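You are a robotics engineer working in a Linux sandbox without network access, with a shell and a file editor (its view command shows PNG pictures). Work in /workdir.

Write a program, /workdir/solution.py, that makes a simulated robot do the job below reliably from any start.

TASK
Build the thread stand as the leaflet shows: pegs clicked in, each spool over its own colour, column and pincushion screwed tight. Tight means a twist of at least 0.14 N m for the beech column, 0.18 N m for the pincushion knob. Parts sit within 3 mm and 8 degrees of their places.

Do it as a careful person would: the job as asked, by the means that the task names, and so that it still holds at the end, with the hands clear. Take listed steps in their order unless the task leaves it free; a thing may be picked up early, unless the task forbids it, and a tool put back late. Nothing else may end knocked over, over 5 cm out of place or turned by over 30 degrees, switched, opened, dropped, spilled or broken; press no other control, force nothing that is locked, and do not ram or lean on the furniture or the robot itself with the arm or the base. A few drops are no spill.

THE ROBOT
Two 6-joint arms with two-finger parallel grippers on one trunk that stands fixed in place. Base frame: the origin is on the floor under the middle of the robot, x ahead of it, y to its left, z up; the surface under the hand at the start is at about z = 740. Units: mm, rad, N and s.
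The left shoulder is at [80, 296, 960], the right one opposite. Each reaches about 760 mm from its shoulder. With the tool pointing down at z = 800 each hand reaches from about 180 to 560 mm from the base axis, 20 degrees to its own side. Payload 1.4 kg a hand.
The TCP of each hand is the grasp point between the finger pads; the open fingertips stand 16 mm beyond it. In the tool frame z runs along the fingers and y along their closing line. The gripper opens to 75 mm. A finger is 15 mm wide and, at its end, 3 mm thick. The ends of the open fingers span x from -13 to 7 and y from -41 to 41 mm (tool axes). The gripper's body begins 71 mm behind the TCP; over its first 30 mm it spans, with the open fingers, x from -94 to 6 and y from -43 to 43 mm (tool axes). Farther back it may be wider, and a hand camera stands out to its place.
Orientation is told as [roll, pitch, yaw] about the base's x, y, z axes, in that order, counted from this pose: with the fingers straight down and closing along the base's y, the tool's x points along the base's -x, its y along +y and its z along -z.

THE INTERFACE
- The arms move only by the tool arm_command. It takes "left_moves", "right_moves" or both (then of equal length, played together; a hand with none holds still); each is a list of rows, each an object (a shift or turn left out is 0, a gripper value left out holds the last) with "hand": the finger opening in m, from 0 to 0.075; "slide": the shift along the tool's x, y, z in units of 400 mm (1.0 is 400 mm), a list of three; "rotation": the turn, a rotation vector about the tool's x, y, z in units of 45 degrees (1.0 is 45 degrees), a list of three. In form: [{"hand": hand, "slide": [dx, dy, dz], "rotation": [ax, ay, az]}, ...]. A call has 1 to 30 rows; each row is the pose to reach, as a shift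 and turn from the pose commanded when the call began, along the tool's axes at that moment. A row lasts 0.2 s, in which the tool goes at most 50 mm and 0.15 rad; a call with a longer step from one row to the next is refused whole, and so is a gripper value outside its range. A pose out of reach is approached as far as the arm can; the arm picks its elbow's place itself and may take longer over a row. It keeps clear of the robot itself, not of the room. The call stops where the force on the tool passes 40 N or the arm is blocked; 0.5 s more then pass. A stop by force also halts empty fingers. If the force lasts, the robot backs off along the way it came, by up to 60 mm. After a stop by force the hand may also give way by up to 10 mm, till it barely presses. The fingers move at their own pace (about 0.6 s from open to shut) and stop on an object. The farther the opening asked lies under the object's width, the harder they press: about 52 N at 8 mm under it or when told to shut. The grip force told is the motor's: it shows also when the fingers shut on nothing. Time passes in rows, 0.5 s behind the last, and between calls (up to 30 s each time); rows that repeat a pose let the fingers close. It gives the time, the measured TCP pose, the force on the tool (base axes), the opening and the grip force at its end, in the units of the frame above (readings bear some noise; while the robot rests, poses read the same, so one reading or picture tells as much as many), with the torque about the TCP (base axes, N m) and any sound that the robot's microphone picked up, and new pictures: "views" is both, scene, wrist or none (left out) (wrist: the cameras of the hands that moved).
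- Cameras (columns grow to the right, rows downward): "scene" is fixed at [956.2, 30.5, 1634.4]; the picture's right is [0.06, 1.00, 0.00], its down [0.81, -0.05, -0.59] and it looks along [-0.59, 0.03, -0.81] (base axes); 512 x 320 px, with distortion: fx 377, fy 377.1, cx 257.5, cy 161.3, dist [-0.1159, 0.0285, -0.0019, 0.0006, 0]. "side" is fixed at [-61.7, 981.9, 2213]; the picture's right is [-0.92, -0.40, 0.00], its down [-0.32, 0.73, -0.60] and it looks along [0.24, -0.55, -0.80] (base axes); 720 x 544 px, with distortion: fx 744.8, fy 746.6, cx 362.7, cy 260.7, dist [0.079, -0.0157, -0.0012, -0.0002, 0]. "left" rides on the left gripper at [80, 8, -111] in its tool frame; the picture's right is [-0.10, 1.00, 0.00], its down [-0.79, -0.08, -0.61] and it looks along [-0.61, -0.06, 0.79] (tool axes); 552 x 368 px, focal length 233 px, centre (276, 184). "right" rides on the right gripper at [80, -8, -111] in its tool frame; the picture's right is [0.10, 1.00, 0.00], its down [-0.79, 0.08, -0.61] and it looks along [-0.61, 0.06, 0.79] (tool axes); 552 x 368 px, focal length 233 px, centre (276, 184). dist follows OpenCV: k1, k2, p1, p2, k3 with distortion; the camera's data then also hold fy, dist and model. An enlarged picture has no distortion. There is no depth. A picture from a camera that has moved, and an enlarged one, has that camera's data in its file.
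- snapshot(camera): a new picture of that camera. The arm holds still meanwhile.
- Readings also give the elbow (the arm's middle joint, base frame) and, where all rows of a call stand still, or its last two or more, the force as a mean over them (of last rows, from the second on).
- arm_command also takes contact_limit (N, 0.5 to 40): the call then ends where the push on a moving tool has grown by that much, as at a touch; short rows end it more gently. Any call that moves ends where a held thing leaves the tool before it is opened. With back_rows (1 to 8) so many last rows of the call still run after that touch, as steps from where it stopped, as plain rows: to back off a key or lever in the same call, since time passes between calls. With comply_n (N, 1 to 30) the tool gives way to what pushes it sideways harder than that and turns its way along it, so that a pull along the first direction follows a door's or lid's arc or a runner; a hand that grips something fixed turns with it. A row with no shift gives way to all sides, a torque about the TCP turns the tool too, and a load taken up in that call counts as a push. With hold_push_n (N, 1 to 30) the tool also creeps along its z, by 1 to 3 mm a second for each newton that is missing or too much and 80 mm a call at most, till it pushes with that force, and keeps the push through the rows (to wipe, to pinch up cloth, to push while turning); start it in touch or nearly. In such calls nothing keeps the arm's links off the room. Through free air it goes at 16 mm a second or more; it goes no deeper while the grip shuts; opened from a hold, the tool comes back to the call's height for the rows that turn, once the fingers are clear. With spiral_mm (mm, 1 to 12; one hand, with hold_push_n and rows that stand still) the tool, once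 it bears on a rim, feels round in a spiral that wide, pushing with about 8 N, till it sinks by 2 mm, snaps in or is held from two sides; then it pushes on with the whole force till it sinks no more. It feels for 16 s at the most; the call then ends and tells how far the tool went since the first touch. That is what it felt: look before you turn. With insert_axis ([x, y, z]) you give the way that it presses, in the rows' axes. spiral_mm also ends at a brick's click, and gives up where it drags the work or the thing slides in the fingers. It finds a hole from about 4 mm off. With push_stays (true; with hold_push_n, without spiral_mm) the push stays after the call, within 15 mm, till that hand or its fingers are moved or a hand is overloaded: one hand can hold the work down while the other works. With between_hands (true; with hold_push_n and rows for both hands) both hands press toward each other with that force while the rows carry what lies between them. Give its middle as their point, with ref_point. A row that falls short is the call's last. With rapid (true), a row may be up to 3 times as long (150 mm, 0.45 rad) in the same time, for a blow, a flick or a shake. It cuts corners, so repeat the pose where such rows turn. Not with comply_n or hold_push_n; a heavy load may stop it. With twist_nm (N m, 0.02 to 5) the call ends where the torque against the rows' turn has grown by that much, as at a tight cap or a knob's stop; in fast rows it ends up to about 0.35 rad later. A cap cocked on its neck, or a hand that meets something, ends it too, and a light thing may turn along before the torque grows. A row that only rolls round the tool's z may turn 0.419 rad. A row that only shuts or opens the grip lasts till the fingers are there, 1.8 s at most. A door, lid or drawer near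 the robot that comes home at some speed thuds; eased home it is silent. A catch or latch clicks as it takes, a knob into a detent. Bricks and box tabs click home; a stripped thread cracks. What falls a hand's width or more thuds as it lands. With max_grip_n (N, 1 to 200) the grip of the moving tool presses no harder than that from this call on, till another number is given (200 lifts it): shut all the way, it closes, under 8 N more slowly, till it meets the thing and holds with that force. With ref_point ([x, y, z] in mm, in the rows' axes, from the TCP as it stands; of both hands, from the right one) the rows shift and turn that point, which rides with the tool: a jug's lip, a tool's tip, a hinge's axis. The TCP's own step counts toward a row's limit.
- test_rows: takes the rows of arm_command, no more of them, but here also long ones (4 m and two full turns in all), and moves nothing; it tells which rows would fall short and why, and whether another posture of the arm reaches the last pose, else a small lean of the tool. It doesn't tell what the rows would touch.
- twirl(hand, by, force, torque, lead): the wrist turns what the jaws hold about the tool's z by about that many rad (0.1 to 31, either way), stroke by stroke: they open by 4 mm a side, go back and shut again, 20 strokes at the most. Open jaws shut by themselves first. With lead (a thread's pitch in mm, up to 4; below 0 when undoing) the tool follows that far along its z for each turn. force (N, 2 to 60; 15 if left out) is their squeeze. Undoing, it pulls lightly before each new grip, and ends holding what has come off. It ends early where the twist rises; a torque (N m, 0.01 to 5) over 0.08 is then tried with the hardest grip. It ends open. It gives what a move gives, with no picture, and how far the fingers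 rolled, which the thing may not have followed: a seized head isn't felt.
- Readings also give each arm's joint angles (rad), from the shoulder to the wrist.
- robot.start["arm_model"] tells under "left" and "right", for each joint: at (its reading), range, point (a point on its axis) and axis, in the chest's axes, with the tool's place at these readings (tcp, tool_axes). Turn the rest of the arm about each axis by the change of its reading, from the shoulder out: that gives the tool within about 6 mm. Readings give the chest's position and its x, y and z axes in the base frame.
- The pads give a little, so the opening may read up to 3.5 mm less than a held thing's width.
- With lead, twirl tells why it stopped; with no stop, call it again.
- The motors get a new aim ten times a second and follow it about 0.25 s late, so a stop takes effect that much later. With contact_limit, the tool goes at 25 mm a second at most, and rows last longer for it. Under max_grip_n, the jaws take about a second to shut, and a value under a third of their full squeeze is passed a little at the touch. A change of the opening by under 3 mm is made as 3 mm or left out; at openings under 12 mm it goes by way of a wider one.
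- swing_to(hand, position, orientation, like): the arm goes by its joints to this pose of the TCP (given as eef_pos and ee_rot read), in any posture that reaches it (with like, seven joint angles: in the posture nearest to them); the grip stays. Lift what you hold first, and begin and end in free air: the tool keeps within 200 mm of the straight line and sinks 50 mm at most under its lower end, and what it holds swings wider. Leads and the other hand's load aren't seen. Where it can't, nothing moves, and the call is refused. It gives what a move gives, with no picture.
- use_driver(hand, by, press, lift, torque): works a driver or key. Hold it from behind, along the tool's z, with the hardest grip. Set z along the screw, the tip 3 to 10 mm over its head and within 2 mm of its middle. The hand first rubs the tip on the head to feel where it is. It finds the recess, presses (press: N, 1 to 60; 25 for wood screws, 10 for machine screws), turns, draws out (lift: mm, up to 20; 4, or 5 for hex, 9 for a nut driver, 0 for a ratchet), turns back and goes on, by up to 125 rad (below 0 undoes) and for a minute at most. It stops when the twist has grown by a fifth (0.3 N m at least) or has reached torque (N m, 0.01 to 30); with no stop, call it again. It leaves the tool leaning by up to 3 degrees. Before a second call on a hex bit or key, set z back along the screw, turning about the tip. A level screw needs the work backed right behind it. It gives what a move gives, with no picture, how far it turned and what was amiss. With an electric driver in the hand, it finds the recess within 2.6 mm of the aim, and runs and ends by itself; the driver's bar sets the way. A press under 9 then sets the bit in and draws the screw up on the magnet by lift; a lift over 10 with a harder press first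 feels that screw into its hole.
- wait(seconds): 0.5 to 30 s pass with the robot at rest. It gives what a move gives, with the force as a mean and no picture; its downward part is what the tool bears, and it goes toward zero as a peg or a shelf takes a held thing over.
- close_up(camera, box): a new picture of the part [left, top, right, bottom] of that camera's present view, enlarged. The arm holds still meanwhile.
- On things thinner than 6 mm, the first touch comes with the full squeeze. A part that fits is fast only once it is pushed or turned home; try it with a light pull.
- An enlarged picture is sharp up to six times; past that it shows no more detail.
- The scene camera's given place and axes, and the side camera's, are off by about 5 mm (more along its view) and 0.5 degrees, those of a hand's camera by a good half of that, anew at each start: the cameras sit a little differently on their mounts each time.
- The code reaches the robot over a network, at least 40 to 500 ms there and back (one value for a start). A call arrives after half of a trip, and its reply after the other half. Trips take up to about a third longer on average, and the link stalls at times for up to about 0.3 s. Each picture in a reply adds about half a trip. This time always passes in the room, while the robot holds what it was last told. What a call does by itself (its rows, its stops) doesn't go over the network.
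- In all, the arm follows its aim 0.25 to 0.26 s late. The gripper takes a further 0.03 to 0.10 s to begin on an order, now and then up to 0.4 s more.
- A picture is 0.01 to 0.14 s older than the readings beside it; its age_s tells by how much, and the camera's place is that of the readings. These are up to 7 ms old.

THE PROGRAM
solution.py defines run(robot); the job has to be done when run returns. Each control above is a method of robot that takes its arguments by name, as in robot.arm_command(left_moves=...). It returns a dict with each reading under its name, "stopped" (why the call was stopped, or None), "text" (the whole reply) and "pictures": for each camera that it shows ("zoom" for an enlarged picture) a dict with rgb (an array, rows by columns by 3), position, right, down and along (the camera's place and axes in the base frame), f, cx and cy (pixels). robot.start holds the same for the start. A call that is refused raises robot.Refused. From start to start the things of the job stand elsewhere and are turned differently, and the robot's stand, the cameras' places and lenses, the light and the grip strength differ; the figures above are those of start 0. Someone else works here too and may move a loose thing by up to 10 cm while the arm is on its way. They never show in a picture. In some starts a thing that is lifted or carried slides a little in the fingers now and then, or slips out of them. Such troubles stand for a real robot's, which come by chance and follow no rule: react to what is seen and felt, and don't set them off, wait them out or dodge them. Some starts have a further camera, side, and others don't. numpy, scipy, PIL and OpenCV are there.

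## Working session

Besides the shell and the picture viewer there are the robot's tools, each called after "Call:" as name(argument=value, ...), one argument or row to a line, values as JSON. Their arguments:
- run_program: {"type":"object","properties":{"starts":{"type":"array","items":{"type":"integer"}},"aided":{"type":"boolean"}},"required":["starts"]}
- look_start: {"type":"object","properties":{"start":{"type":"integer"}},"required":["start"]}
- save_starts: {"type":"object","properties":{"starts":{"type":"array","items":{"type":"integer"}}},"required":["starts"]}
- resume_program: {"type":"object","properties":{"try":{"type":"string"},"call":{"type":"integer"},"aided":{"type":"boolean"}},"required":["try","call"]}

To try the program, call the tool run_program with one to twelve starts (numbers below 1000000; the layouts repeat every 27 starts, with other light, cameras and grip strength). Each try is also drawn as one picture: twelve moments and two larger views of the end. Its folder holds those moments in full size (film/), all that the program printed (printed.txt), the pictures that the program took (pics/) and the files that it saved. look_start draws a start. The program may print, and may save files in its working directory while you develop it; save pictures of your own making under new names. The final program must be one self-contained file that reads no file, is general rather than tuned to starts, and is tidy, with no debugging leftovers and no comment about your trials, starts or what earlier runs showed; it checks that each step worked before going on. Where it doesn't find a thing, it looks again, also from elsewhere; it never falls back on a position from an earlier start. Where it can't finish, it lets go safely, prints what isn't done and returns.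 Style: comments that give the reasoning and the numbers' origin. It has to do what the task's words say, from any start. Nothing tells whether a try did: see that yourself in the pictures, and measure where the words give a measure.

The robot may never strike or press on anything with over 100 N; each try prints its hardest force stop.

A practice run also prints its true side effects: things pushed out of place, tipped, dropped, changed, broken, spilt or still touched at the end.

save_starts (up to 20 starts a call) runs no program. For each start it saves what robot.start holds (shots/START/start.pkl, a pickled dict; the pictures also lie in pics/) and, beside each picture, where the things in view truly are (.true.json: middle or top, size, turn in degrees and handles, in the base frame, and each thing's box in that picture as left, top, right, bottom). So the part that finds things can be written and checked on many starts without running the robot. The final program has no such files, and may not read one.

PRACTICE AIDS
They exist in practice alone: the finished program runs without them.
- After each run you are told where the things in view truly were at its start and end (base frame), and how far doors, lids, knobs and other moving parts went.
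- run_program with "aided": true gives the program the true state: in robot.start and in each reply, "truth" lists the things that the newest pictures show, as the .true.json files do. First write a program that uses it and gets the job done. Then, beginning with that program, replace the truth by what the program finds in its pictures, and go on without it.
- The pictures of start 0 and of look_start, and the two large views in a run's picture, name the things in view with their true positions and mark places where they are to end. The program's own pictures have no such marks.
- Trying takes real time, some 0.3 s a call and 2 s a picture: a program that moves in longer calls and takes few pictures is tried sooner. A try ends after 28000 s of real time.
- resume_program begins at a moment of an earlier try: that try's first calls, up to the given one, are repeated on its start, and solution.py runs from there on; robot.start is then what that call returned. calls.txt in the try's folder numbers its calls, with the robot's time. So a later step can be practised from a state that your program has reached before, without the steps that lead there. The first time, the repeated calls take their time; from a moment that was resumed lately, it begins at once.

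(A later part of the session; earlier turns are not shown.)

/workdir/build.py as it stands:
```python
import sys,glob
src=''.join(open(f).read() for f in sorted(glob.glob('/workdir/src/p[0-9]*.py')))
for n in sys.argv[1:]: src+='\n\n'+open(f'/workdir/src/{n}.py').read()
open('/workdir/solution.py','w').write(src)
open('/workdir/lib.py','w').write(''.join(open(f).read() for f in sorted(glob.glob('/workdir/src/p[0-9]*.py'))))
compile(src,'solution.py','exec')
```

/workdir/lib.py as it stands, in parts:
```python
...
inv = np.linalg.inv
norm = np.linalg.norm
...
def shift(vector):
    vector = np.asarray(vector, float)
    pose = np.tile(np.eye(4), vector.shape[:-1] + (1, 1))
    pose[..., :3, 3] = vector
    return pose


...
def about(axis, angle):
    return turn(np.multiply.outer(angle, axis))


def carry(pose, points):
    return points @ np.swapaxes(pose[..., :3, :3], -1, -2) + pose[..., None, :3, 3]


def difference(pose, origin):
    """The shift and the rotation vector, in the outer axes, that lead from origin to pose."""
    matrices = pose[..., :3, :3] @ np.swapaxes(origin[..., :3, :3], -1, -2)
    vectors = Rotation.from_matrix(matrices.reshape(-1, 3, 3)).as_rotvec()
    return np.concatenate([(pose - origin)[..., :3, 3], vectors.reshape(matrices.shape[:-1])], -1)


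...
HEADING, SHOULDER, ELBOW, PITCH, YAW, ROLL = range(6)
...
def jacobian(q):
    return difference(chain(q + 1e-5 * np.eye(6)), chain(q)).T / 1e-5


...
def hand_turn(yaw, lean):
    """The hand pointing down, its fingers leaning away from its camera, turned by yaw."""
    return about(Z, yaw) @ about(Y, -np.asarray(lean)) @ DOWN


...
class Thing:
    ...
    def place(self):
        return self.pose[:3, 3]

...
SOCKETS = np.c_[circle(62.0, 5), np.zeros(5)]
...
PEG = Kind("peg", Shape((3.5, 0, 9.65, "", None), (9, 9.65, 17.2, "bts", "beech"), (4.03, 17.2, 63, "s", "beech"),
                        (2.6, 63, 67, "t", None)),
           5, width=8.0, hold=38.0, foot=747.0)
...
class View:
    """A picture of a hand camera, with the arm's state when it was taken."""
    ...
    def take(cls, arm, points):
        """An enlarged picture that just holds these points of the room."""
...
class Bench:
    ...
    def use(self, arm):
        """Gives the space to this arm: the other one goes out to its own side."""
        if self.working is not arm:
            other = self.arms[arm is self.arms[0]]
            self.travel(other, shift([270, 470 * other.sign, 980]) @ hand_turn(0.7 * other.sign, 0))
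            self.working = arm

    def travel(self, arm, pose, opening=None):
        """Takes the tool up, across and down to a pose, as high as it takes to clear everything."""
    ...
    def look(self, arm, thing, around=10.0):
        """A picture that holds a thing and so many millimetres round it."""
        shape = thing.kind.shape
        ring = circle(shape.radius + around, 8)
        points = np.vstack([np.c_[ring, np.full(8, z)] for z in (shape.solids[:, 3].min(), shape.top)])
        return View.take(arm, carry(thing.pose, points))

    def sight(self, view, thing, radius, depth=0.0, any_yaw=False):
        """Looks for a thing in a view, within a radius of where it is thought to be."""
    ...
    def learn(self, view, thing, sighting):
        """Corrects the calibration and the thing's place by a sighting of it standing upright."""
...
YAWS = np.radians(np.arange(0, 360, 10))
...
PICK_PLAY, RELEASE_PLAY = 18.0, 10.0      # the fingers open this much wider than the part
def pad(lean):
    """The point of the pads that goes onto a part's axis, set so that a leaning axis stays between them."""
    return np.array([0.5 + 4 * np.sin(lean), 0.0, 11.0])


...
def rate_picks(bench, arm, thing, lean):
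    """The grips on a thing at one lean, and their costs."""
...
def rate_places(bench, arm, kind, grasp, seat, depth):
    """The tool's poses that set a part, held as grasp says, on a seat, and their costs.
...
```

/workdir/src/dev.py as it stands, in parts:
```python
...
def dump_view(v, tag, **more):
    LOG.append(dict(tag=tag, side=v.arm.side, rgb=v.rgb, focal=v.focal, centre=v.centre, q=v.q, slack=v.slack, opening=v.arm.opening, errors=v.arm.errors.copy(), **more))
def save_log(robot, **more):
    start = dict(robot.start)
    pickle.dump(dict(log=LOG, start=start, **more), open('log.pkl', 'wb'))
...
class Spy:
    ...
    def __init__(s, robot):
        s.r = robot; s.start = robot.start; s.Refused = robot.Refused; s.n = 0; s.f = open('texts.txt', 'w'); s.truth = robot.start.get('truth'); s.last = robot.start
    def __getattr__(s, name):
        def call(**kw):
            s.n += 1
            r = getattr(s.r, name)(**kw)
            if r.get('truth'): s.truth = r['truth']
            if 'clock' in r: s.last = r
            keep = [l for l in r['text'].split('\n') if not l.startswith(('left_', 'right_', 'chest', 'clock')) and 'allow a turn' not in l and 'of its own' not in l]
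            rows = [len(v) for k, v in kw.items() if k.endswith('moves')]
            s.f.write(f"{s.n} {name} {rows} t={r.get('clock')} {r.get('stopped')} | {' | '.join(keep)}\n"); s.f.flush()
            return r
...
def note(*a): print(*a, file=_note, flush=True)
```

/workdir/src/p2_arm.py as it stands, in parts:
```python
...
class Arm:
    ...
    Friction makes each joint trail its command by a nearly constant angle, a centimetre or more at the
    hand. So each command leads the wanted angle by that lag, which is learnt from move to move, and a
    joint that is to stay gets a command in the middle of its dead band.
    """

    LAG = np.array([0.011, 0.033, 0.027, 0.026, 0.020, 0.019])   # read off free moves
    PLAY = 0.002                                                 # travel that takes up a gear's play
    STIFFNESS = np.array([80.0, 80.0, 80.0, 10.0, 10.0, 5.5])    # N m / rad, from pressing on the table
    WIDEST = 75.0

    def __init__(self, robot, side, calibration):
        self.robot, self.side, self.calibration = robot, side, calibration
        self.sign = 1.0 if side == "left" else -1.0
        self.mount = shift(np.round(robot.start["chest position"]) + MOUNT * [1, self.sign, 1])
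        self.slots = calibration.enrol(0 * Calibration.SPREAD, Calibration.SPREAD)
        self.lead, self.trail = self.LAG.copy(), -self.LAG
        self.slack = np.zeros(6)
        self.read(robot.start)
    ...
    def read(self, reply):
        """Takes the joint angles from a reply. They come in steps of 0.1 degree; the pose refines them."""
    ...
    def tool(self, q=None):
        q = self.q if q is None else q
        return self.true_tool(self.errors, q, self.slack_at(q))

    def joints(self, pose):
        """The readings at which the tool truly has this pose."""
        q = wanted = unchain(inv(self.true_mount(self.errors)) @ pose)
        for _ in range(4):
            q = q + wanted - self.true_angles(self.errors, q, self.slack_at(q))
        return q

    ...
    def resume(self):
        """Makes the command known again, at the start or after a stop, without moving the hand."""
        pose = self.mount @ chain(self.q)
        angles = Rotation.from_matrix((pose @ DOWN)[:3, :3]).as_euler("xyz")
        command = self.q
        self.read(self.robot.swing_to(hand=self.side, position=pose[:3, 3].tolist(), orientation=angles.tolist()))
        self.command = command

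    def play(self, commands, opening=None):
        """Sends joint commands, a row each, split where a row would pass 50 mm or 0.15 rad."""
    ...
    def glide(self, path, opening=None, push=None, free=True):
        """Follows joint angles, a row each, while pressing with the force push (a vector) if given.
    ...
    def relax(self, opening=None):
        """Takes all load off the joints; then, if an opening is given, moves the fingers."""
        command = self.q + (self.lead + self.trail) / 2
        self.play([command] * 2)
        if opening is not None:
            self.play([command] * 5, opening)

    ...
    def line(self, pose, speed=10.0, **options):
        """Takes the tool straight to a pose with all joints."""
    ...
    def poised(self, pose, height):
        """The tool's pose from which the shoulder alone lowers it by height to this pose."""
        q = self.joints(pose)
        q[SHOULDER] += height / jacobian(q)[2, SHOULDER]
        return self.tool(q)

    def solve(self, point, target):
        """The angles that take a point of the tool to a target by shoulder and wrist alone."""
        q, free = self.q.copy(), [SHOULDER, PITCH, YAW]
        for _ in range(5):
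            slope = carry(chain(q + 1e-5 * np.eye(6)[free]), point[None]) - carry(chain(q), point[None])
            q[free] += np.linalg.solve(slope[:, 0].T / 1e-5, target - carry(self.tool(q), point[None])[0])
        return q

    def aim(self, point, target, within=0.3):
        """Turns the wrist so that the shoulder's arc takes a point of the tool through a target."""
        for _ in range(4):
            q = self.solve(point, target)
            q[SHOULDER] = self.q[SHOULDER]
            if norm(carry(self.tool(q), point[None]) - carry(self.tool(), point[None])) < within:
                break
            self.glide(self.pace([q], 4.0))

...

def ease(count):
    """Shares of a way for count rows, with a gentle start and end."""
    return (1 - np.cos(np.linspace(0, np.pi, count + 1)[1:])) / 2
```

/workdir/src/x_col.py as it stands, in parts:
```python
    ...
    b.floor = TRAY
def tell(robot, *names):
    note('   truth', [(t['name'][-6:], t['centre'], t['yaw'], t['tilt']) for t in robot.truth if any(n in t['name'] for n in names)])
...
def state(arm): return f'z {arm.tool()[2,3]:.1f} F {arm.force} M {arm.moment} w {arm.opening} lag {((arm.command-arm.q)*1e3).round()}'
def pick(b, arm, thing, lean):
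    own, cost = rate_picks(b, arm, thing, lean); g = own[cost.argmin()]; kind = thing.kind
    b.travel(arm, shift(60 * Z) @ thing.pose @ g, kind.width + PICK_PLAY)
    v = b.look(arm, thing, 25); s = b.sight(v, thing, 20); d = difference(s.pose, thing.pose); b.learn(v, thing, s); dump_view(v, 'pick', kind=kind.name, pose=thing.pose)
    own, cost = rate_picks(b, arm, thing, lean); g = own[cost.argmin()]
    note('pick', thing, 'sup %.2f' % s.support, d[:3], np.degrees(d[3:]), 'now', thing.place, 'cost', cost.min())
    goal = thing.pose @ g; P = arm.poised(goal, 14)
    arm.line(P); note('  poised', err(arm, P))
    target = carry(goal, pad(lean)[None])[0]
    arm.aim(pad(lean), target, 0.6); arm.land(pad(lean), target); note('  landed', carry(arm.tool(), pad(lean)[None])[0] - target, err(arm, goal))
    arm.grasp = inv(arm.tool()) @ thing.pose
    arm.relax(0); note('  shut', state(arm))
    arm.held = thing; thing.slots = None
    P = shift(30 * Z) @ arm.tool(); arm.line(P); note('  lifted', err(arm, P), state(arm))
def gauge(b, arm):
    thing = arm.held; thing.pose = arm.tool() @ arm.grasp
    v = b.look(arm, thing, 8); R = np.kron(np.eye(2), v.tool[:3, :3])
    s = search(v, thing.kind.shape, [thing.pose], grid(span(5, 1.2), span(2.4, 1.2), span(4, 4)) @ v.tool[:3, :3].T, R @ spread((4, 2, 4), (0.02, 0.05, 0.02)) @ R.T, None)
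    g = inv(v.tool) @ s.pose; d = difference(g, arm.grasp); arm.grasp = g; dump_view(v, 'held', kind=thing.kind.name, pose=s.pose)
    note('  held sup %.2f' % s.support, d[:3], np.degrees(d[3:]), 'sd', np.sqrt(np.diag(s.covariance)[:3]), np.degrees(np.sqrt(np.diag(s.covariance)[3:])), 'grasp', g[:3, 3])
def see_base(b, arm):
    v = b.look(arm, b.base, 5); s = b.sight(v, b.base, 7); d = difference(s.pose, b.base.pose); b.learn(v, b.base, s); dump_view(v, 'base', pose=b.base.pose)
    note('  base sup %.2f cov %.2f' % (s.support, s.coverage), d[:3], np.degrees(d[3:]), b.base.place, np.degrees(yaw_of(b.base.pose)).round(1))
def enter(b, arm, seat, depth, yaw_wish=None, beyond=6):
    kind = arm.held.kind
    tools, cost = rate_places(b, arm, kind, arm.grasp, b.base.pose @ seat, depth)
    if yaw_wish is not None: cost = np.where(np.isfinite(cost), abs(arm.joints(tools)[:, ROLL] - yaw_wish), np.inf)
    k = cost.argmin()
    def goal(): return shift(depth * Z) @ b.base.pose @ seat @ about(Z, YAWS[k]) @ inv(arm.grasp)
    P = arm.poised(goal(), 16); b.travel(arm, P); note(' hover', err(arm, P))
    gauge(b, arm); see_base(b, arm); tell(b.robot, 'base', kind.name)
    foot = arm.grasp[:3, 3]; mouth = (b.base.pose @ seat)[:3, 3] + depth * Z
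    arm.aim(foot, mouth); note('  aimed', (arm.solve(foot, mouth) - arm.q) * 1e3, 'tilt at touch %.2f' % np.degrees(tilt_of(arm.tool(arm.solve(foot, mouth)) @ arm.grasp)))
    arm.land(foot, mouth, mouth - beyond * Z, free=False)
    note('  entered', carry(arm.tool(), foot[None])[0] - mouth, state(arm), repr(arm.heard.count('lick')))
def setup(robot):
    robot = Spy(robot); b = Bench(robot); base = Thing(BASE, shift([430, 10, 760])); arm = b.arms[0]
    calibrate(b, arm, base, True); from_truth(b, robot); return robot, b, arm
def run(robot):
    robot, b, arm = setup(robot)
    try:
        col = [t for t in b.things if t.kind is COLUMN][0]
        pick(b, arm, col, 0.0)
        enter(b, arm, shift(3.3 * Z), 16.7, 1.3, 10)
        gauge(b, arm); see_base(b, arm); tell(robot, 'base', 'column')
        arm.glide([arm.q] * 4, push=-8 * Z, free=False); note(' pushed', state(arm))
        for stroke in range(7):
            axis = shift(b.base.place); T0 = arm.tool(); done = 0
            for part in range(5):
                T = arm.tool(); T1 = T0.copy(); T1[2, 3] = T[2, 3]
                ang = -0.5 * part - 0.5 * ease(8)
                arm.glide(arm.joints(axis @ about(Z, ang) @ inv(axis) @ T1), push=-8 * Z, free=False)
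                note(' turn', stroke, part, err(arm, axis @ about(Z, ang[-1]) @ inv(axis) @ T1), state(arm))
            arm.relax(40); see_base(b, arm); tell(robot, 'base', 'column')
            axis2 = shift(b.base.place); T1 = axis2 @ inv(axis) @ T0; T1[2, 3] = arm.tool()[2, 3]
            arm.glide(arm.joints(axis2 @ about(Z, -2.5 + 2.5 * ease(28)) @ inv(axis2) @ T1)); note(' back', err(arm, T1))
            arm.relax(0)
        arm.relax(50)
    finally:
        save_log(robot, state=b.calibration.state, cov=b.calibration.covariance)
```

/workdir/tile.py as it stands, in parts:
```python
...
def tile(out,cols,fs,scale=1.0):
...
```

```bash
cd /workdir; cat runs/014_start*/notes.txt
```

```text
pitch 1 1:0.0 4:0.2 7:0.4 10:0.4 13:0.9 16:1.8 19:2.1 22:2.1 25:7.3 28:7.6 31:7.6 34:8.0 37:18.4 40:17.8 43:18.0 wait 43:18.0 | all [ 2.  -0.   0.1 18.  -1.1 -0.9]
pitch -1 4:0.0 1:-0.0 -2:0.7 -5:-0.2 -8:-0.7 -11:-2.0 -14:-2.5 -17:-1.3 -20:-4.7 -23:-4.5 -26:-6.2 -29:-6.6 -32:-6.9 -35:-8.6 -38:-8.9 wait -38:-8.9 | all [ 1.1 -0.9 -0.9 -8.9 -0.4 -0.1]
yaw 1 -1:0.0 2:1.6 5:1.9 8:2.0 11:2.1 14:3.7 17:3.7 20:3.7 23:4.0 26:4.0 29:12.5 32:12.6 35:11.8 38:20.0 41:19.0 wait 41:19.0 | all [ 0.2 -0.3  0.3  0.3 19.  -0.2]
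yaw -1 0:0.0 -3:0.1 -6:-1.9 -9:-1.9 -12:-2.3 -15:-3.9 -18:-3.9 -21:-3.9 -24:-3.9 -27:-9.3 -30:-10.9 -33:-10.8 -36:-17.8 -39:-17.9 -42:-24.9 wait -42:-24.9 | all [ -1.4  -0.2  -0.5  -0.4 -24.9   0.4]
sh 1 -1:0.0 3:0.0 7:0.3 11:0.3 15:0.8 19:0.9 23:0.1 27:3.9 31:4.2 35:4.5 39:22.7 43:22.1 47:22.9 51:23.2 55:23.9 59:43.2 63:43.3 67:43.4 71:43.6 wait 71:43.6 | all [-1.8 43.6  4.4 -4.3 -0.3 -1. ]
sh -1 1:0.0 -3:-0.8 -7:-0.8 -11:-1.1 -15:-1.0 -19:-1.2 -23:-0.6 -27:-1.4 -31:-1.4 -35:-1.5 -39:-1.5 -43:-1.1 -47:-2.1 -51:-12.5 -55:-14.1 -59:-14.2 -63:-22.0 -67:-21.6 -71:-28.9 wait -71:-28.9 | all [  0.9 -28.9  -7.1   4.6   0.8   0.9]
el 1 -9:0.0 -5:0.3 -1:-1.6 3:0.9 7:2.4 11:2.0 15:7.8 19:9.1 23:15.6 27:15.9 31:23.0 35:23.6 39:27.9 43:32.1 47:35.4 51:39.5 55:42.4 wait 55:42.8 | all [ 2.2  1.1 42.8  0.2 -2.2 -0.1]
el -1 -7:0.0 -11:-0.5 -15:-0.7 -19:-5.2 -23:-7.6 -27:-14.7 -31:-14.8 -35:-14.9 -39:-20.4 -43:-23.1 -47:-30.8 -51:-37.3 -55:-37.5 -59:-45.6 -63:-46.9 -67:-57.2 -71:-56.8 wait -71:-56.8 | all [  0.7  -2.5 -56.8  -2.2  -0.1  -0.7]
head 1 -0:0.0 2:0.2 4:1.5 6:2.9 8:3.3 10:3.3 12:5.4 14:5.6 16:9.1 18:16.6 20:17.0 22:16.9 24:18.6 26:19.9 28:19.9 wait 28:19.9 | all [19.9 -0.4  1.9 -1.4  1.1 -1.9]
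head -1 1:0.0 -1:-0.6 -3:-1.4 -5:-2.0 -7:-4.1 -9:-4.9 -11:-5.1 -13:-5.6 -15:-5.7 -17:-9.0 -19:-9.0 -21:-13.1 -23:-14.4 -25:-16.5 -27:-19.3 wait -27:-19.3 | all [-19.3   1.   -2.    0.9  -0.8   1.3]
pitch rows 2 24:1.6 -18:-3.2 25:2.0 -23:-4.9 28:5.1 -26:-5.3 34:4.9 -33:-9.1 43:22.0 -41:-16.9 58:33.3 -57:-33.1
pitch rows 8 19:1.1 -20:-4.8 24:2.0 -23:-4.6 29:1.8 -27:-11.3 34:6.0 -32:-10.6 43:13.9 -42:-21.7 59:28.0 -57:-35.4
yaw rows 2 21:3.1 -22:-4.0 23:3.4 -25:-7.9 28:7.0 -30:-10.0 32:14.0 -35:-16.1 42:21.4 -43:-23.1 57:37.0 -59:-40.3
yaw rows 8 19:3.2 -21:-2.8 23:3.4 -25:-8.9 27:3.5 -29:-9.0 34:18.0 -33:-12.0 42:17.2 -44:-28.7 57:36.8 -58:-39.2
sweep -70 8 -70:-25.1 [ -1.  -25.1  -2.3   3.1   1.    0.9]
sweep 70 8 68:45.2 [ 1.4 45.2  4.5 -2.  -2.1 -1.4]
sweep -70 24 -69:-24.6 [  0.8 -24.6  -5.3   3.6   0.9   1. ]
sweep 70 24 68:40.3 [ 0.8 40.3  3.5 -3.8  1.2 -0.7]
sweep -70 3 -69:-34.2 [ -1.6 -34.2  -4.1   3.6   1.6  -0.4]
sweep 70 3 68:42.0 [-0.1 42.   6.3 -4.3 -0.4 -0.1]
pitch 1 4:0.0 7:0.0 10:1.2 13:1.2 16:1.1 19:0.2 22:7.2 25:7.2 28:11.9 31:13.5 34:14.2 37:18.1 40:18.4 43:19.5 46:21.4 wait 46:21.4 | all [ 1.7 -0.2 -0.3 21.4 -1.2 -0.6]
pitch -1 5:0.0 2:-0.0 -1:-1.6 -4:-1.8 -7:-1.3 -10:-1.3 -13:-3.1 -16:-3.1 -19:-3.3 -22:-9.4 -25:-8.4 -28:-15.6 -31:-15.8 -34:-15.8 -37:-22.1 wait -37:-22.1 | all [  1.1  -0.1  -0.8 -22.1  -0.7   0.8]
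yaw 1 -2:0.0 1:-0.1 4:-0.1 7:1.0 10:0.9 13:0.9 16:3.8 19:3.8 22:3.7 25:8.8 28:10.7 31:9.8 34:16.9 37:16.9 40:16.9 wait 40:16.9 | all [ 0.2 -0.5 -0.  -1.8 16.9 -1. ]
yaw -1 0:0.0 -3:-0.1 -6:-1.0 -9:-1.0 -12:-1.0 -15:-1.0 -18:-3.1 -21:-3.0 -24:-3.0 -27:-3.0 -30:-13.1 -33:-14.0 -36:-14.0 -39:-22.0 -42:-22.1 wait -42:-22.1 | all [ -0.1   0.3  -1.   -0.8 -22.1   1. ]
sh 1 0:0.0 4:-0.4 8:0.3 12:0.6 16:0.3 20:0.7 24:0.2 28:5.5 32:5.2 36:9.9 40:16.1 44:21.0 48:21.6 52:27.9 56:34.5 60:34.4 64:42.0 68:42.1 72:50.9 wait 72:50.9 | all [ 0.3 50.9  2.4 -0.9 -1.5 -2. ]
sh -1 2:0.0 -2:-0.0 -6:0.0 -10:-0.4 -14:-0.5 -18:-1.3 -22:-1.2 -26:-1.8 -30:-2.2 -34:-2.5 -38:-2.2 -42:-2.6 -46:-8.1 -50:-8.8 -54:-14.2 -58:-18.0 -62:-18.9 -66:-23.8 -70:-31.4 wait -70:-31.4 | all [ -0.2 -31.4  -0.5  -0.7  -1.    0.1]
el 1 -4:0.0 0:0.4 4:0.7 8:1.9 12:6.7 16:9.1 20:19.1 24:23.1 28:23.2 32:23.3 36:28.3 40:34.0 44:36.3 48:44.7 52:46.5 56:47.7 60:50.8 wait 60:50.8 | all [ 2.2 -0.2 50.8  1.4  0.1 -1. ]
el -1 -3:0.0 -7:-0.3 -11:-0.1 -15:-0.4 -19:0.0 -23:-4.9 -27:-7.4 -31:-12.0 -35:-13.9 -39:-19.6 -43:-23.1 -47:-26.6 -51:-31.3 -55:-32.8 -59:-37.7 -63:-46.7 -67:-46.5 wait -67:-46.8 | all [ -0.2   0.4 -46.8  -2.7  -0.8   1. ]
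head 1 1:0.0 3:1.3 5:3.1 7:4.2 9:4.6 11:4.6 13:4.0 15:4.2 17:6.2 19:7.6 21:9.7 23:10.7 25:14.7 27:17.6 29:18.4 wait 29:18.4 | all [18.4  0.6  0.5 -0.9  0.7  0.5]
head -1 2:0.0 -0:-0.7 -2:-1.1 -4:-3.1 -6:-3.1 -8:-3.9 -10:-4.3 -12:-4.5 -14:-4.5 -16:-5.2 -18:-8.1 -20:-8.2 -22:-11.3 -24:-15.3 -26:-15.5 wait -26:-15.5 | all [-15.5  -0.2  -0.    0.2  -1.    0.5]
pitch rows 2 25:3.3 -15:-2.9 27:3.5 -21:-16.0 31:10.7 -24:-10.9 39:9.2 -31:-23.4 48:23.7 -40:-30.0 64:37.0 -54:-45.7
pitch rows 8 25:3.9 -15:-6.2 30:15.8 -18:-6.4 33:9.6 -24:-12.3 39:14.1 -29:-21.0 48:24.5 -38:-34.8 63:40.0 -54:-44.0
yaw rows 2 20:2.0 -22:-3.0 21:2.0 -26:-9.1 26:9.0 -30:-8.9 32:14.0 -36:-21.0 39:17.1 -45:-28.0 57:37.1 -60:-38.9
yaw rows 8 18:3.8 -21:-3.8 22:3.9 -24:-3.1 25:10.1 -28:-12.0 32:10.0 -36:-12.9 41:26.0 -45:-29.1 57:35.0 -60:-39.0
sweep -70 8 -70:-31.0 [  0.7 -31.   -2.5   2.2  -1.2   1.2]
sweep 70 8 68:38.8 [-1.8 38.8  1.7 -0.8  1.2  1.5]
sweep -70 24 -69:-34.0 [  1.2 -34.   -4.    2.7  -1.    0.7]
sweep 70 24 69:49.0 [ 1.  49.   2.9 -0.6 -0.1  0.7]
sweep -70 3 -69:-34.7 [  0.2 -34.7  -2.8   1.5  -1.4  -0.1]
sweep 70 3 67:40.3 [ 0.4 40.3  2.2 -0.7 -0.4 -0.4]
```

```bash
cd /workdir && python3 - <<'E'
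import re
s=open('src/p2_arm.py').read()
i=s.index('    def aim(self'); j=s.index('def ease(')
s=s[:i]+'''    def aim(self, point, target, within=0.25):
        """Turns the wrist so that the shoulder's arc takes a point of the tool through a target."""
        wrist, middle, half = [PITCH, YAW], (self.lead + self.trail) / 2, self.LAG.copy()
        for _ in range(6):
            error = self.solve(point, target) - self.q
            wanted = abs(error) * 260 > within               # the fingertips are 260 mm from the wrist
            if not wanted[wrist].any():
                break
            load = self.command - self.q - middle + error / self.GIVE
            slip = np.maximum((abs(load) - 0.8 * half) * self.GIVE, 0)
            load = np.where(slip > 0.0005, np.sign(load) * (half + np.maximum(self.JUMP - slip, 0)), load)
            command = self.command.copy()
            command[wrist] = np.where(wanted, self.q + error + middle + load, command)[wrist]
            self.play([command] * 3)

    def lower(self, height):
        """Swings the hand down (or up) by the shoulder alone."""
        command, step = self.command.copy(), -height / jacobian(self.q)[2, SHOULDER]
        lag = (self.lead if step > 0 else self.trail)[SHOULDER]
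        commands = np.tile(command, (7, 1))
        commands[:, SHOULDER] = self.q[SHOULDER] + lag + step * np.minimum(np.arange(7) / 5, 1)
        self.play(commands)


'''+s[j:]
s=s.replace("    WIDEST = 75.0\n","    GIVE, JUMP = 0.13, 0.005\n    WIDEST = 75.0\n")
open('src/p2_arm.py','w').write(s)
E
cat >> src/dev.py <<'E'
def tell(robot, *names):
    note('   truth', [(t['name'][-6:], t['centre'], t['yaw'], t['tilt']) for t in robot.truth if any(n in t['name'] for n in names)])
def err(arm, pose):
    e = difference(arm.tool(), pose); return f'{e[:3]} {np.degrees(e[3:])}'
def state(arm): return f'z {arm.tool()[2,3]:.1f} F {arm.force} M {arm.moment} w {arm.opening} lag {((arm.command-arm.q)*1e3).round() if arm.command is not None else None}'
E
sed -i 's/s.f.write(f"{s.n} {name}/s.f.write(f"{s.n} {time.time()-s.t0:.1f} {name}/; s/s.n = 0;/s.n = 0; s.t0 = time.time();/' src/dev.py
python3 - <<'E'
s=open('/workdir/src/x_col.py').read()
a=s[:s.index('def tell(')]
b=s[s.index('def gauge('):s.index('def enter(')]
c=s[s.index('def setup('):s.index('def run(')]
open('/workdir/src/x_lib.py','w').write(a+b+c+'''
def pick(b, arm, thing, lean):
    own, cost = rate_picks(b, arm, thing, lean); g = own[cost.argmin()]; kind = thing.kind
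    b.travel(arm, shift(60 * Z) @ thing.pose @ g, kind.width + PICK_PLAY)
    v = b.look(arm, thing, 25); s = b.sight(v, thing, 20); d = difference(s.pose, thing.pose); b.learn(v, thing, s); dump_view(v, 'pick', kind=kind.name, pose=thing.pose)
    own, cost = rate_picks(b, arm, thing, lean); g = own[cost.argmin()]
    note('pick', thing, 'sup %.2f' % s.support, d[:3], np.degrees(d[3:]), 'now', thing.place, 'cost', cost.min())
    goal = thing.pose @ g
    arm.line(goal); note('  at', err(arm, goal))
    target = carry(goal, pad(lean)[None])[0]
    v = b.look(arm, thing, 8); dump_view(v, 'pick2', kind=kind.name, pose=thing.pose)
    arm.grasp = inv(arm.tool()) @ thing.pose
    arm.relax(0); note('  shut', state(arm), err(arm, goal))
    arm.held = thing; thing.slots = None
    P = shift(30 * Z) @ arm.tool(); arm.line(P); note('  lifted', err(arm, P), state(arm))
''')
E
cat > src/x_peg.py <<'E'
def run(robot):
    robot, b, arm = setup(robot); other = b.arms[1]; rng = np.random.default_rng(0)
    try:
        peg = min([t for t in b.things if t.kind is PEG], key=lambda t: norm(t.place[:2] - (330, 250)))
        pick(b, arm, peg, 0.0)
        b.travel(arm, shift([400, 140, 975]) @ hand_turn(0, 0)); gauge(b, arm)
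        foot = (arm.tool() @ arm.grasp)[:3, 3]
        b.travel(other, shift([400, -50, 880]) @ hand_turn(1.57, 0.55), 75)
        v = View.take(other, foot + np.array([[0, 0, 10.]])); dump_view(v, 'side')
        v = View.take(other, foot + np.array([[0, 0, -20.], [0, 0, 110]])); dump_view(v, 'side')
        b.working = None; b.use(arm)
        seats = [shift(p + 2.55 * Z) for p in SOCKETS]; depth = 9.65
        rated = [rate_places(b, arm, PEG, arm.grasp, b.base.pose @ s, depth) for s in seats]
        i = np.argmin([c.min() for _, c in rated]); seat = seats[i]; k = rated[i][1].argmin()
        def goal(): return shift(depth * Z) @ b.base.pose @ seat @ about(Z, YAWS[k]) @ inv(arm.grasp)
        b.travel(arm, arm.poised(goal(), 16)); gauge(b, arm); see_base(b, arm)
        arm.line(arm.poised(goal(), 7), 5); gauge(b, arm); see_base(b, arm); tell(robot, 'base', 'peg')
        foot = arm.grasp[:3, 3]
        def where(): return carry(arm.tool(), foot[None])[0] - mouth
        mouth = (b.base.pose @ seat)[:3, 3] + depth * Z
        for off in [(0, 0), (1, 0), (0, 1), (-1, 0), (0, -1), (2, 0), (0, 2), (-2, 0), (0, -2), (1.5, 1.5), (-1.5, -1.5), (-1.5, 1.5), (1.5, -1.5), (3, 0), (0, 3), (-3, 0), (0, -3)]:
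            n0 = robot.n; arm.aim(foot, mouth + np.r_[off, 0]); e = (arm.solve(foot, mouth + np.r_[off, 0]) - arm.q)[[PITCH, YAW]] * 260
            h = where()[2]; arm.lower(h + 7); w = where()
            note('try', off, 'calls', robot.n - n0 - 1, 'aim err', e, 'h %.1f' % h, 'end', w, 'F', arm.force, 'IN' if w[2] < -3 else '')
            if off in ((0, 0), (2, 0), (0, 2)):
                v = View.take(arm, mouth + np.array([[0, 0, 0.]])); dump_view(v, 'touch')
            arm.lower(w[2] - 7)
        for off in [(2.5, 0), (0, -2.5), (-2, 2)]:
            arm.aim(foot, mouth + np.r_[off, 0]); arm.lower(where()[2] + 3); note('spiral from', where())
            r = robot.arm_command(left_moves=[{}] * 2, hold_push_n=8, spiral_mm=4); arm.read(r); arm.command = None
            note('  ->', where(), arm.force, r['text'].split('left_eef')[0].replace('\n', ' '))
            arm.resume(); arm.line(arm.poised(goal(), 7), 5); note('  back', where(), arm.opening)
        see_base(b, arm); gauge(b, arm); foot = arm.grasp[:3, 3]; mouth = (b.base.pose @ seat)[:3, 3] + depth * Z
        for _ in range(4):
            arm.aim(foot, mouth); arm.lower(where()[2] + 7); note('final', where())
            if where()[2] < -3: break
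            arm.lower(-7)
        for f in (3, 6, 10, 14, 18, 22, 26, 30):
            arm.heard = ''; T = goal(); T[2, 3] = arm.tool()[2, 3] - 0.5
            arm.glide([arm.joints(T)] * 4, push=-f * Z, free=False); note('push', f, where(), state(arm), 'lick' in arm.heard)
        arm.relax(); note('relaxed', where(), state(arm)); gauge(b, arm); see_base(b, arm); tell(robot, 'base', 'peg')
        arm.relax(25); arm.line(shift(50 * Z) @ arm.tool()); see_base(b, arm); tell(robot, 'base', 'peg')
    finally:
        save_log(robot, state=b.calibration.state, cov=b.calibration.covariance)
E
python3 build.py dev x_lib x_peg
```

```text
(no output)
```

Call:
run_program(
  starts=[12,20,3],
  aided=true,
)

```text
start 12: the program ran to its end; ended at 467 s after 244 calls; force stops 0; side effects: none; picture: runs/015_start12/film.png
truly, at the start (base frame, mm): thread stand base middle [321.0, -3.0, 760.0], turned -36.0 degrees; cotton spool middle [280.0, -239.0, 764.0], turned -87.0 degrees; cotton spool middle [325.0, -196.0, 764.0], turned -28.0 degrees; cotton spool middle [380.0, -353.0, 764.0], turned -167.0 degrees; cotton spool middle [471.0, -300.0, 764.0], turned -60.0 degrees; cotton spool middle [319.0, -359.0, 764.0], turned 41.0 degrees; bobbin shelf middle [479.0, 259.0, 757.0], turned -70.0 degrees; pink bobbin middle [209.0, -212.0, 750.0], turned 175.0 degrees; pink bobbin middle [339.0, -299.0, 750.0], turned -127.0 degrees; pink bobbin middle [373.0, -247.0, 750.0], turned -168.0 degrees; beech column middle [493.0, 389.0, 796.0], turned -90.0 degrees; spool peg middle [293.0, 393.0, 780.0], turned -90.0 degrees; spool peg middle [294.0, 308.0, 780.0], turned -90.0 degrees; spool peg middle [294.0, 223.0, 780.0], turned -90.0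 degrees; spool peg middle [373.0, 353.0, 780.0], turned -90.0 degrees; spool peg middle [374.0, 263.0, 780.0], turned -90.0 degrees
truly, at the end (base frame, mm): thread stand base middle [321.0, -3.0, 760.0], turned -36.0 degrees; cotton spool middle [280.0, -239.0, 764.0], turned -87.0 degrees; cotton spool middle [325.0, -196.0, 764.0], turned -28.0 degrees; cotton spool middle [380.0, -353.0, 764.0], turned -167.0 degrees; cotton spool middle [471.0, -300.0, 764.0], turned -60.0 degrees; cotton spool middle [319.0, -359.0, 764.0], turned 41.0 degrees; bobbin shelf middle [479.0, 259.0, 757.0], turned -70.0 degrees; pink bobbin middle [209.0, -212.0, 750.0], turned 175.0 degrees; pink bobbin middle [339.0, -299.0, 750.0], turned -127.0 degrees; pink bobbin middle [373.0, -247.0, 750.0], turned -168.0 degrees; beech column middle [493.0, 389.0, 796.0], turned -90.0 degrees; spool peg middle [293.0, 393.0, 780.0], turned -90.0 degrees; spool peg middle [294.0, 308.0, 780.0], turned -90.0 degrees; spool peg middle [294.0, 223.0, 780.0], turned -90.0 degrees; spool peg middle [373.0, 353.0, 780.0], turned -90.0 degrees; spool peg middle [266.0, -24.0, 773.0], turned -102.0 degrees

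start 20: the program ran to its end; ended at 457 s after 220 calls; force stops 0; side effects: none; picture: runs/015_start20/film.png
truly, at the start (base frame, mm): thread stand base middle [457.0, 24.0, 760.0], turned 64.0 degrees; cotton spool middle [523.0, -229.0, 764.0], turned -42.0 degrees; cotton spool middle [434.0, -203.0, 764.0], turned 147.0 degrees; cotton spool middle [460.0, -263.0, 764.0], turned -154.0 degrees; cotton spool middle [435.0, -316.0, 764.0], turned -72.0 degrees; cotton spool middle [371.0, -339.0, 764.0], turned -131.0 degrees; bobbin shelf middle [582.0, 279.0, 757.0], turned -65.0 degrees; pink bobbin middle [657.0, -39.0, 746.0], turned 93.0 degrees; pink bobbin middle [537.0, -362.0, 750.0], turned -104.0 degrees; pink bobbin middle [569.0, -250.0, 750.0], turned -67.0 degrees; beech column middle [585.0, 409.0, 796.0], turned -85.0 degrees; spool peg middle [385.0, 396.0, 780.0], turned -85.0 degrees; spool peg middle [393.0, 311.0, 780.0], turned -85.0 degrees; spool peg middle [401.0, 227.0, 780.0], turned -85.0 degrees; spool peg middle [469.0, 363.0, 780.0], turned -85.0 degrees; spool peg middle [477.0, 274.0, 780.0], turned -85.0 degrees
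truly, at the end (base frame, mm): thread stand base middle [456.0, 23.0, 760.0], turned 65.0 degrees; cotton spool middle [523.0, -229.0, 764.0], turned -42.0 degrees; cotton spool middle [434.0, -203.0, 764.0], turned 147.0 degrees; cotton spool middle [460.0, -263.0, 764.0], turned -154.0 degrees; cotton spool middle [435.0, -316.0, 764.0], turned -72.0 degrees; cotton spool middle [371.0, -339.0, 764.0], turned -131.0 degrees; bobbin shelf middle [582.0, 279.0, 757.0], turned -65.0 degrees; pink bobbin middle [657.0, -39.0, 746.0], turned 93.0 degrees; pink bobbin middle [537.0, -362.0, 750.0], turned -104.0 degrees; pink bobbin middle [569.0, -250.0, 750.0], turned -67.0 degrees; beech column middle [585.0, 409.0, 796.0], turned -85.0 degrees; spool peg middle [385.0, 396.0, 780.0], turned -85.0 degrees; spool peg middle [393.0, 311.0, 780.0], turned -85.0 degrees; spool peg middle [427.0, 78.0, 798.0], turned -161.0 degrees; spool peg middle [469.0, 363.0, 780.0], turned -85.0 degrees; spool peg middle [477.0, 274.0, 780.0], turned -85.0 degrees

start 3: the program ran to its end; ended at 419 s after 248 calls; force stops 0; side effects: none; picture: runs/015_start3/film.png
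truly, at the start (base frame, mm): thread stand base middle [498.0, 3.0, 760.0], turned 45.0 degrees; cotton spool middle [466.0, -316.0, 764.0], turned 103.0 degrees; cotton spool middle [531.0, -177.0, 764.0], turned -64.0 degrees; cotton spool middle [547.0, -234.0, 764.0], turned 59.0 degrees; cotton spool middle [499.0, -372.0, 764.0], turned 19.0 degrees; cotton spool middle [395.0, -329.0, 764.0], turned -7.0 degrees; bobbin shelf middle [587.0, 260.0, 757.0], turned -72.0 degrees; pink bobbin middle [658.0, -179.0, 754.0], turned 154.0 degrees; pink bobbin middle [619.0, -327.0, 750.0], turned 73.0 degrees; pink bobbin middle [479.0, -272.0, 750.0], turned -80.0 degrees; beech column middle [607.0, 389.0, 796.0], turned -92.0 degrees; spool peg middle [407.0, 402.0, 780.0], turned -92.0 degrees; spool peg middle [404.0, 317.0, 780.0], turned -92.0 degrees; spool peg middle [401.0, 232.0, 780.0], turned -92.0 degrees; spool peg middle [486.0, 359.0, 780.0], turned -92.0 degrees; spool peg middle [482.0, 269.0, 780.0], turned -92.0 degrees
truly, at the end (base frame, mm): thread stand base middle [498.0, 3.0, 760.0], turned 45.0 degrees; cotton spool middle [466.0, -316.0, 764.0], turned 103.0 degrees; cotton spool middle [531.0, -177.0, 764.0], turned -64.0 degrees; cotton spool middle [547.0, -234.0, 764.0], turned 59.0 degrees; cotton spool middle [499.0, -372.0, 764.0], turned 19.0 degrees; cotton spool middle [395.0, -329.0, 764.0], turned -7.0 degrees; bobbin shelf middle [587.0, 260.0, 757.0], turned -72.0 degrees; pink bobbin middle [658.0, -179.0, 754.0], turned 154.0 degrees; pink bobbin middle [619.0, -327.0, 750.0], turned 73.0 degrees; pink bobbin middle [479.0, -272.0, 750.0], turned -80.0 degrees; beech column middle [607.0, 389.0, 796.0], turned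 -92.0 degrees; spool peg middle [407.0, 402.0, 780.0], turned -92.0 degrees; spool peg middle [404.0, 317.0, 780.0], turned -92.0 degrees; spool peg middle [436.0, 12.0, 798.0], turned -161.0 degrees; spool peg middle [486.0, 359.0, 780.0], turned -92.0 degrees; spool peg middle [482.0, 269.0, 780.0], turned -92.0 degrees
```

```bash
cd /workdir; cut -c1-230 runs/015_start12/notes.txt; for s in 12 20 3; do tail -1 runs/015_start$s/texts.txt; done
```

```text
pick peg sup 0.48 [-2.51 -0.16 -2.17] [0.28 0.52 5.54] now [348.6  260.94 746.99] cost 4.891812738077435e-05
  at [ 0.49 -0.99  0.02] [-0.07 -0.02 -0.1 ]
  shut z 797.2 F [ 2.   0.6 -0.4] M [0.01 0.04 0.  ] w 6.7 lag [-1. -4.  1. -5.  2. -2.] [ 0.87 -1.13  1.25] [-0.14 -0.05  0.04]
  lifted [0.47 0.29 0.74] [0.01 0.11 0.01] z 828.0 F [ 0.9  0.4 -5.3] M [ 0.   -0.13  0.02] w 6.7 lag [ -2. -35. -16.  20.   0.   2.]
  held sup 0.57 [-2.42 -1.82  3.21] [ 0.19 -0.84  0.  ] sd [0.51 0.14 1.38] [0.26 0.65 1.15] grasp [-1.2  -0.91 52.24]
  held sup 0.64 [-0.68  0.11 -0.53] [-0.09 -1.36 -0.  ] sd [0.19 0.49 1.24] [0.48 0.29 1.14] grasp [-1.88 -0.8  51.7 ]
  base sup 0.76 cov 0.71 [2.05 0.88 0.36] [0.02 0.31 0.23] [294.98 -10.13 760.12] 16.2
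  held sup 0.60 [ 0.38 -0.25  0.17] [-0.07 -0.17 -0.  ] sd [0.2  0.48 1.42] [0.58 0.3  1.15] grasp [-1.5  -1.05 51.88]
  base sup 0.77 cov 0.71 [-0.76  2.    0.68] [ 0.38  0.3  -0.21] [292.81 -12.43 760.22] 15.5
   truth [('d base', [321.0, -3.0, 760.0], -36.0, 0), ('ol peg', [293.0, 393.0, 780.0], -90.0, 0), ('ol peg', [294.0, 308.0, 780.0], -90.0, 0), ('ol peg', [294.0, 223.0, 780.0], -90.0, 0), ('ol peg', [373.0, 353.0, 780.0], -90.0, 
try (0, 0) calls 6 aim err [-0.65 -0.04] h 7.3 end [-0.73 -0.48 -2.37] F [-6.8  8.2  3.4] 
try (1, 0) calls 6 aim err [0.2  0.24] h 6.8 end [-0.22  0.33 -2.1 ] F [-6.4  8.7  1.7] 
try (0, 1) calls 6 aim err [-4.72  2.21] h 7.7 end [-4.52  3.74  1.07] F [-7.9 10.   3.5] 
try (-1, 0) calls 6 aim err [0.21 0.75] h 4.1 end [-2.54  0.59 -0.43] F [-4.5  7.2  3.9] 
try (0, -1) calls 6 aim err [-0.11 -0.14] h 6.9 end [ 0.3  -2.8   0.84] F [-4.5  6.6  4.4] 
try (2, 0) calls 6 aim err [ 0.65 -0.64] h 6.6 end [ 1.8  -0.38 -0.4 ] F [-7.8 10.1  4.1] 
try (0, 2) calls 2 aim err [-0.08 -0.13] h 5.5 end [-0.98  0.9  -0.73] F [-5.3  6.9  5.2] 
try (-2, 0) calls 6 aim err [0.63 1.94] h 5.6 end [-3.35 -3.29  0.86] F [-2.   0.9  6.3] 
try (0, -2) calls 6 aim err [-1.07 -0.53] h 7.2 end [ 0.3  -3.5   0.66] F [-6.9 10.3  5.3] 
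try (1.5, 1.5) calls 6 aim err [0.49 0.84] h 7.2 end [-0.87  3.07  0.72] F [-6.5  9.3  4.3] 
try (-1.5, -1.5) calls 6 aim err [ 0.06 -0.23] h 7.0 end [-2.69 -0.94  0.78] F [-4.5  5.9  4. ] 
try (-1.5, 1.5) calls 6 aim err [ 1.38 -0.08] h 7.7 end [-2.11  1.33 -0.05] F [-6.9  9.7  3. ] 
try (1.5, -1.5) calls 6 aim err [ 3.35 -0.47] h 5.9 end [ 2.58 -4.53  0.36] F [-7.1 10.9  4.1] 
try (3, 0) calls 2 aim err [0.01 0.14] h 7.1 end [2.55 1.96 0.68] F [-5.5  8.4  4.5] 
try (0, 3) calls 6 aim err [0.55 0.23] h 7.9 end [-2.06  4.27  0.46] F [-6.3  7.2  4.6] 
try (-3, 0) calls 6 aim err [-0.27  0.4 ] h 6.5 end [-5.12  1.85  0.64] F [-6.6 11.6  4.4] 
try (0, -3) calls 6 aim err [-1.63  1.08] h 5.6 end [-2.03 -2.57  0.69] F [-2.6  3.9  3.9] 
spiral from [2.35 0.41 0.86]
  -> [ 1.48 -1.07 -0.24] [ 3.7 -7.8 14.3] clock: 320.0 
  back [ 2.73 -2.85  4.87] 6.7
spiral from [ 0.22 -5.05  0.42]
  -> [-1.47 -6.65 -0.14] [ 5.2 -8.7 14.3] clock: 351.7 
  back [ 2.92 -2.21  5.54] 6.7
spiral from [-3.59  2.61  0.84]
  -> [-4.27  2.46  0.28] [ 3.9 -5.9 10.7] clock: 383.2 
  back [ 3.11 -2.38  5.86] 6.7
  base sup 0.76 cov 0.75 [ 0.09 -1.32  2.06] [-0.   -0.2  -0.04] [291.88 -13.73 760.3 ] 15.2
  held sup 0.62 [-1.5   0.2  -0.49] [-0.02 -1.39 -0.  ] sd [0.18 0.47 1.38] [0.52 0.29 1.15] grasp [-3.   -0.85 51.38]
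final [-0.23 -1.76  0.12]
final [ 0.25 -1.33 -0.26]
final [ 0.94 -3.03  0.75]
final [-2.26  0.08 -0.21]
push 3 [2.05 1.26 1.86] z 825.8 F [-5.7  9.   1.4] M [-0.22  0.03  0.07] w 6.7 lag [ -2.  39. -23.  30.  18. -14.] False
push 6 [1.51 0.27 0.78] z 824.7 F [-2.9  4.9  5.8] M [ 0.13 -0.12 -0.07] w 6.7 lag [ -3.  59.  -5. -15. -16.  15.] False
push 10 [ 1.58  0.77 -0.12] z 823.8 F [-0.8  2.6 10.6] M [-0.13  0.02 -0.03] w 6.7 lag [ -1.  79.  25. -11.  19.  -1.] False
push 14 [ 1.49  0.16 -0.37] z 823.6 F [ 2.8 -4.6 13.8] M [ 0.31 -0.02  0.04] w 6.7 lag [ -2.  66.  36. -77. -17.  -2.] False
push 18 [ 0.48  1.44 -2.31] z 821.6 F [-3.3  6.  19.6] M [ 0.04  0.04 -0.02] w 6.7 lag [ -1. 117.  45. -45.   3.  -3.] False
push 22 [ 0.37  3.   -3.05] z 820.9 F [ 3.1 -6.1 20.2] M [0.21 0.11 0.09] w 6.7 lag [ -1.  85.  52. -96.   1. -15.] False
push 26 [-12.59  26.31 -25.34] z 798.3 F [-0.3  1.9 17.4] M [ 0.04 -0.14 -0.08] w 7.0 lag [   1.  106.   26. -112.  -19.   12.] False
push 30 [-12.76  26.93 -28.59] z 795.2 F [ 2.1 -4.  24.2] M [ 0.13 -0.19 -0.03] w 7.0 lag [   1.  121.   40. -177.  -20.   -5.] False
relaxed [-10.5   25.57 -24.26] z 799.5 F [ 6.8 -8.9  2.8] M [ 0.06  0.01 -0.06] w 7.0 lag [  1.   2.   4. -10.  -1.   3.]
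  held sup 0.20 [ 1.   -1.85  4.1 ] [1.4  0.76 0.07] sd [0.21 0.58 2.05] [0.75 0.51 1.14] grasp [-2.   -2.7  55.48]
  base sup 0.73 cov 0.79 [-2.09 -1.5  -0.95] [-0.16  0.2  -0.05] [296.84  -8.87 759.74] 17.0
   truth [('d base', [321.0, -3.0, 760.0], -36.0, 0), ('ol peg', [293.0, 393.0, 780.0], -90.0, 0), ('ol peg', [294.0, 308.0, 780.0], -90.0, 0), ('ol peg', [294.0, 223.0, 780.0], -90.0, 0), ('ol peg', [373.0, 353.0, 780.0], -90.0, 
  base sup 0.74 cov 0.93 [2.14 2.94 1.57] [0.22 0.05 0.05] [297.2   -9.21 760.56] 16.2
   truth [('d base', [321.0, -3.0, 760.0], -36.0, 0), ('ol peg', [293.0, 393.0, 780.0], -90.0, 0), ('ol peg', [294.0, 308.0, 780.0], -90.0, 0), ('ol peg', [294.0, 223.0, 780.0], -90.0, 0), ('ol peg', [373.0, 353.0, 780.0], -90.0, 
244 648.4 close_up [] t=None None | 
220 666.4 close_up [] t=None None | 
248 589.1 close_up [] t=None None | 
```

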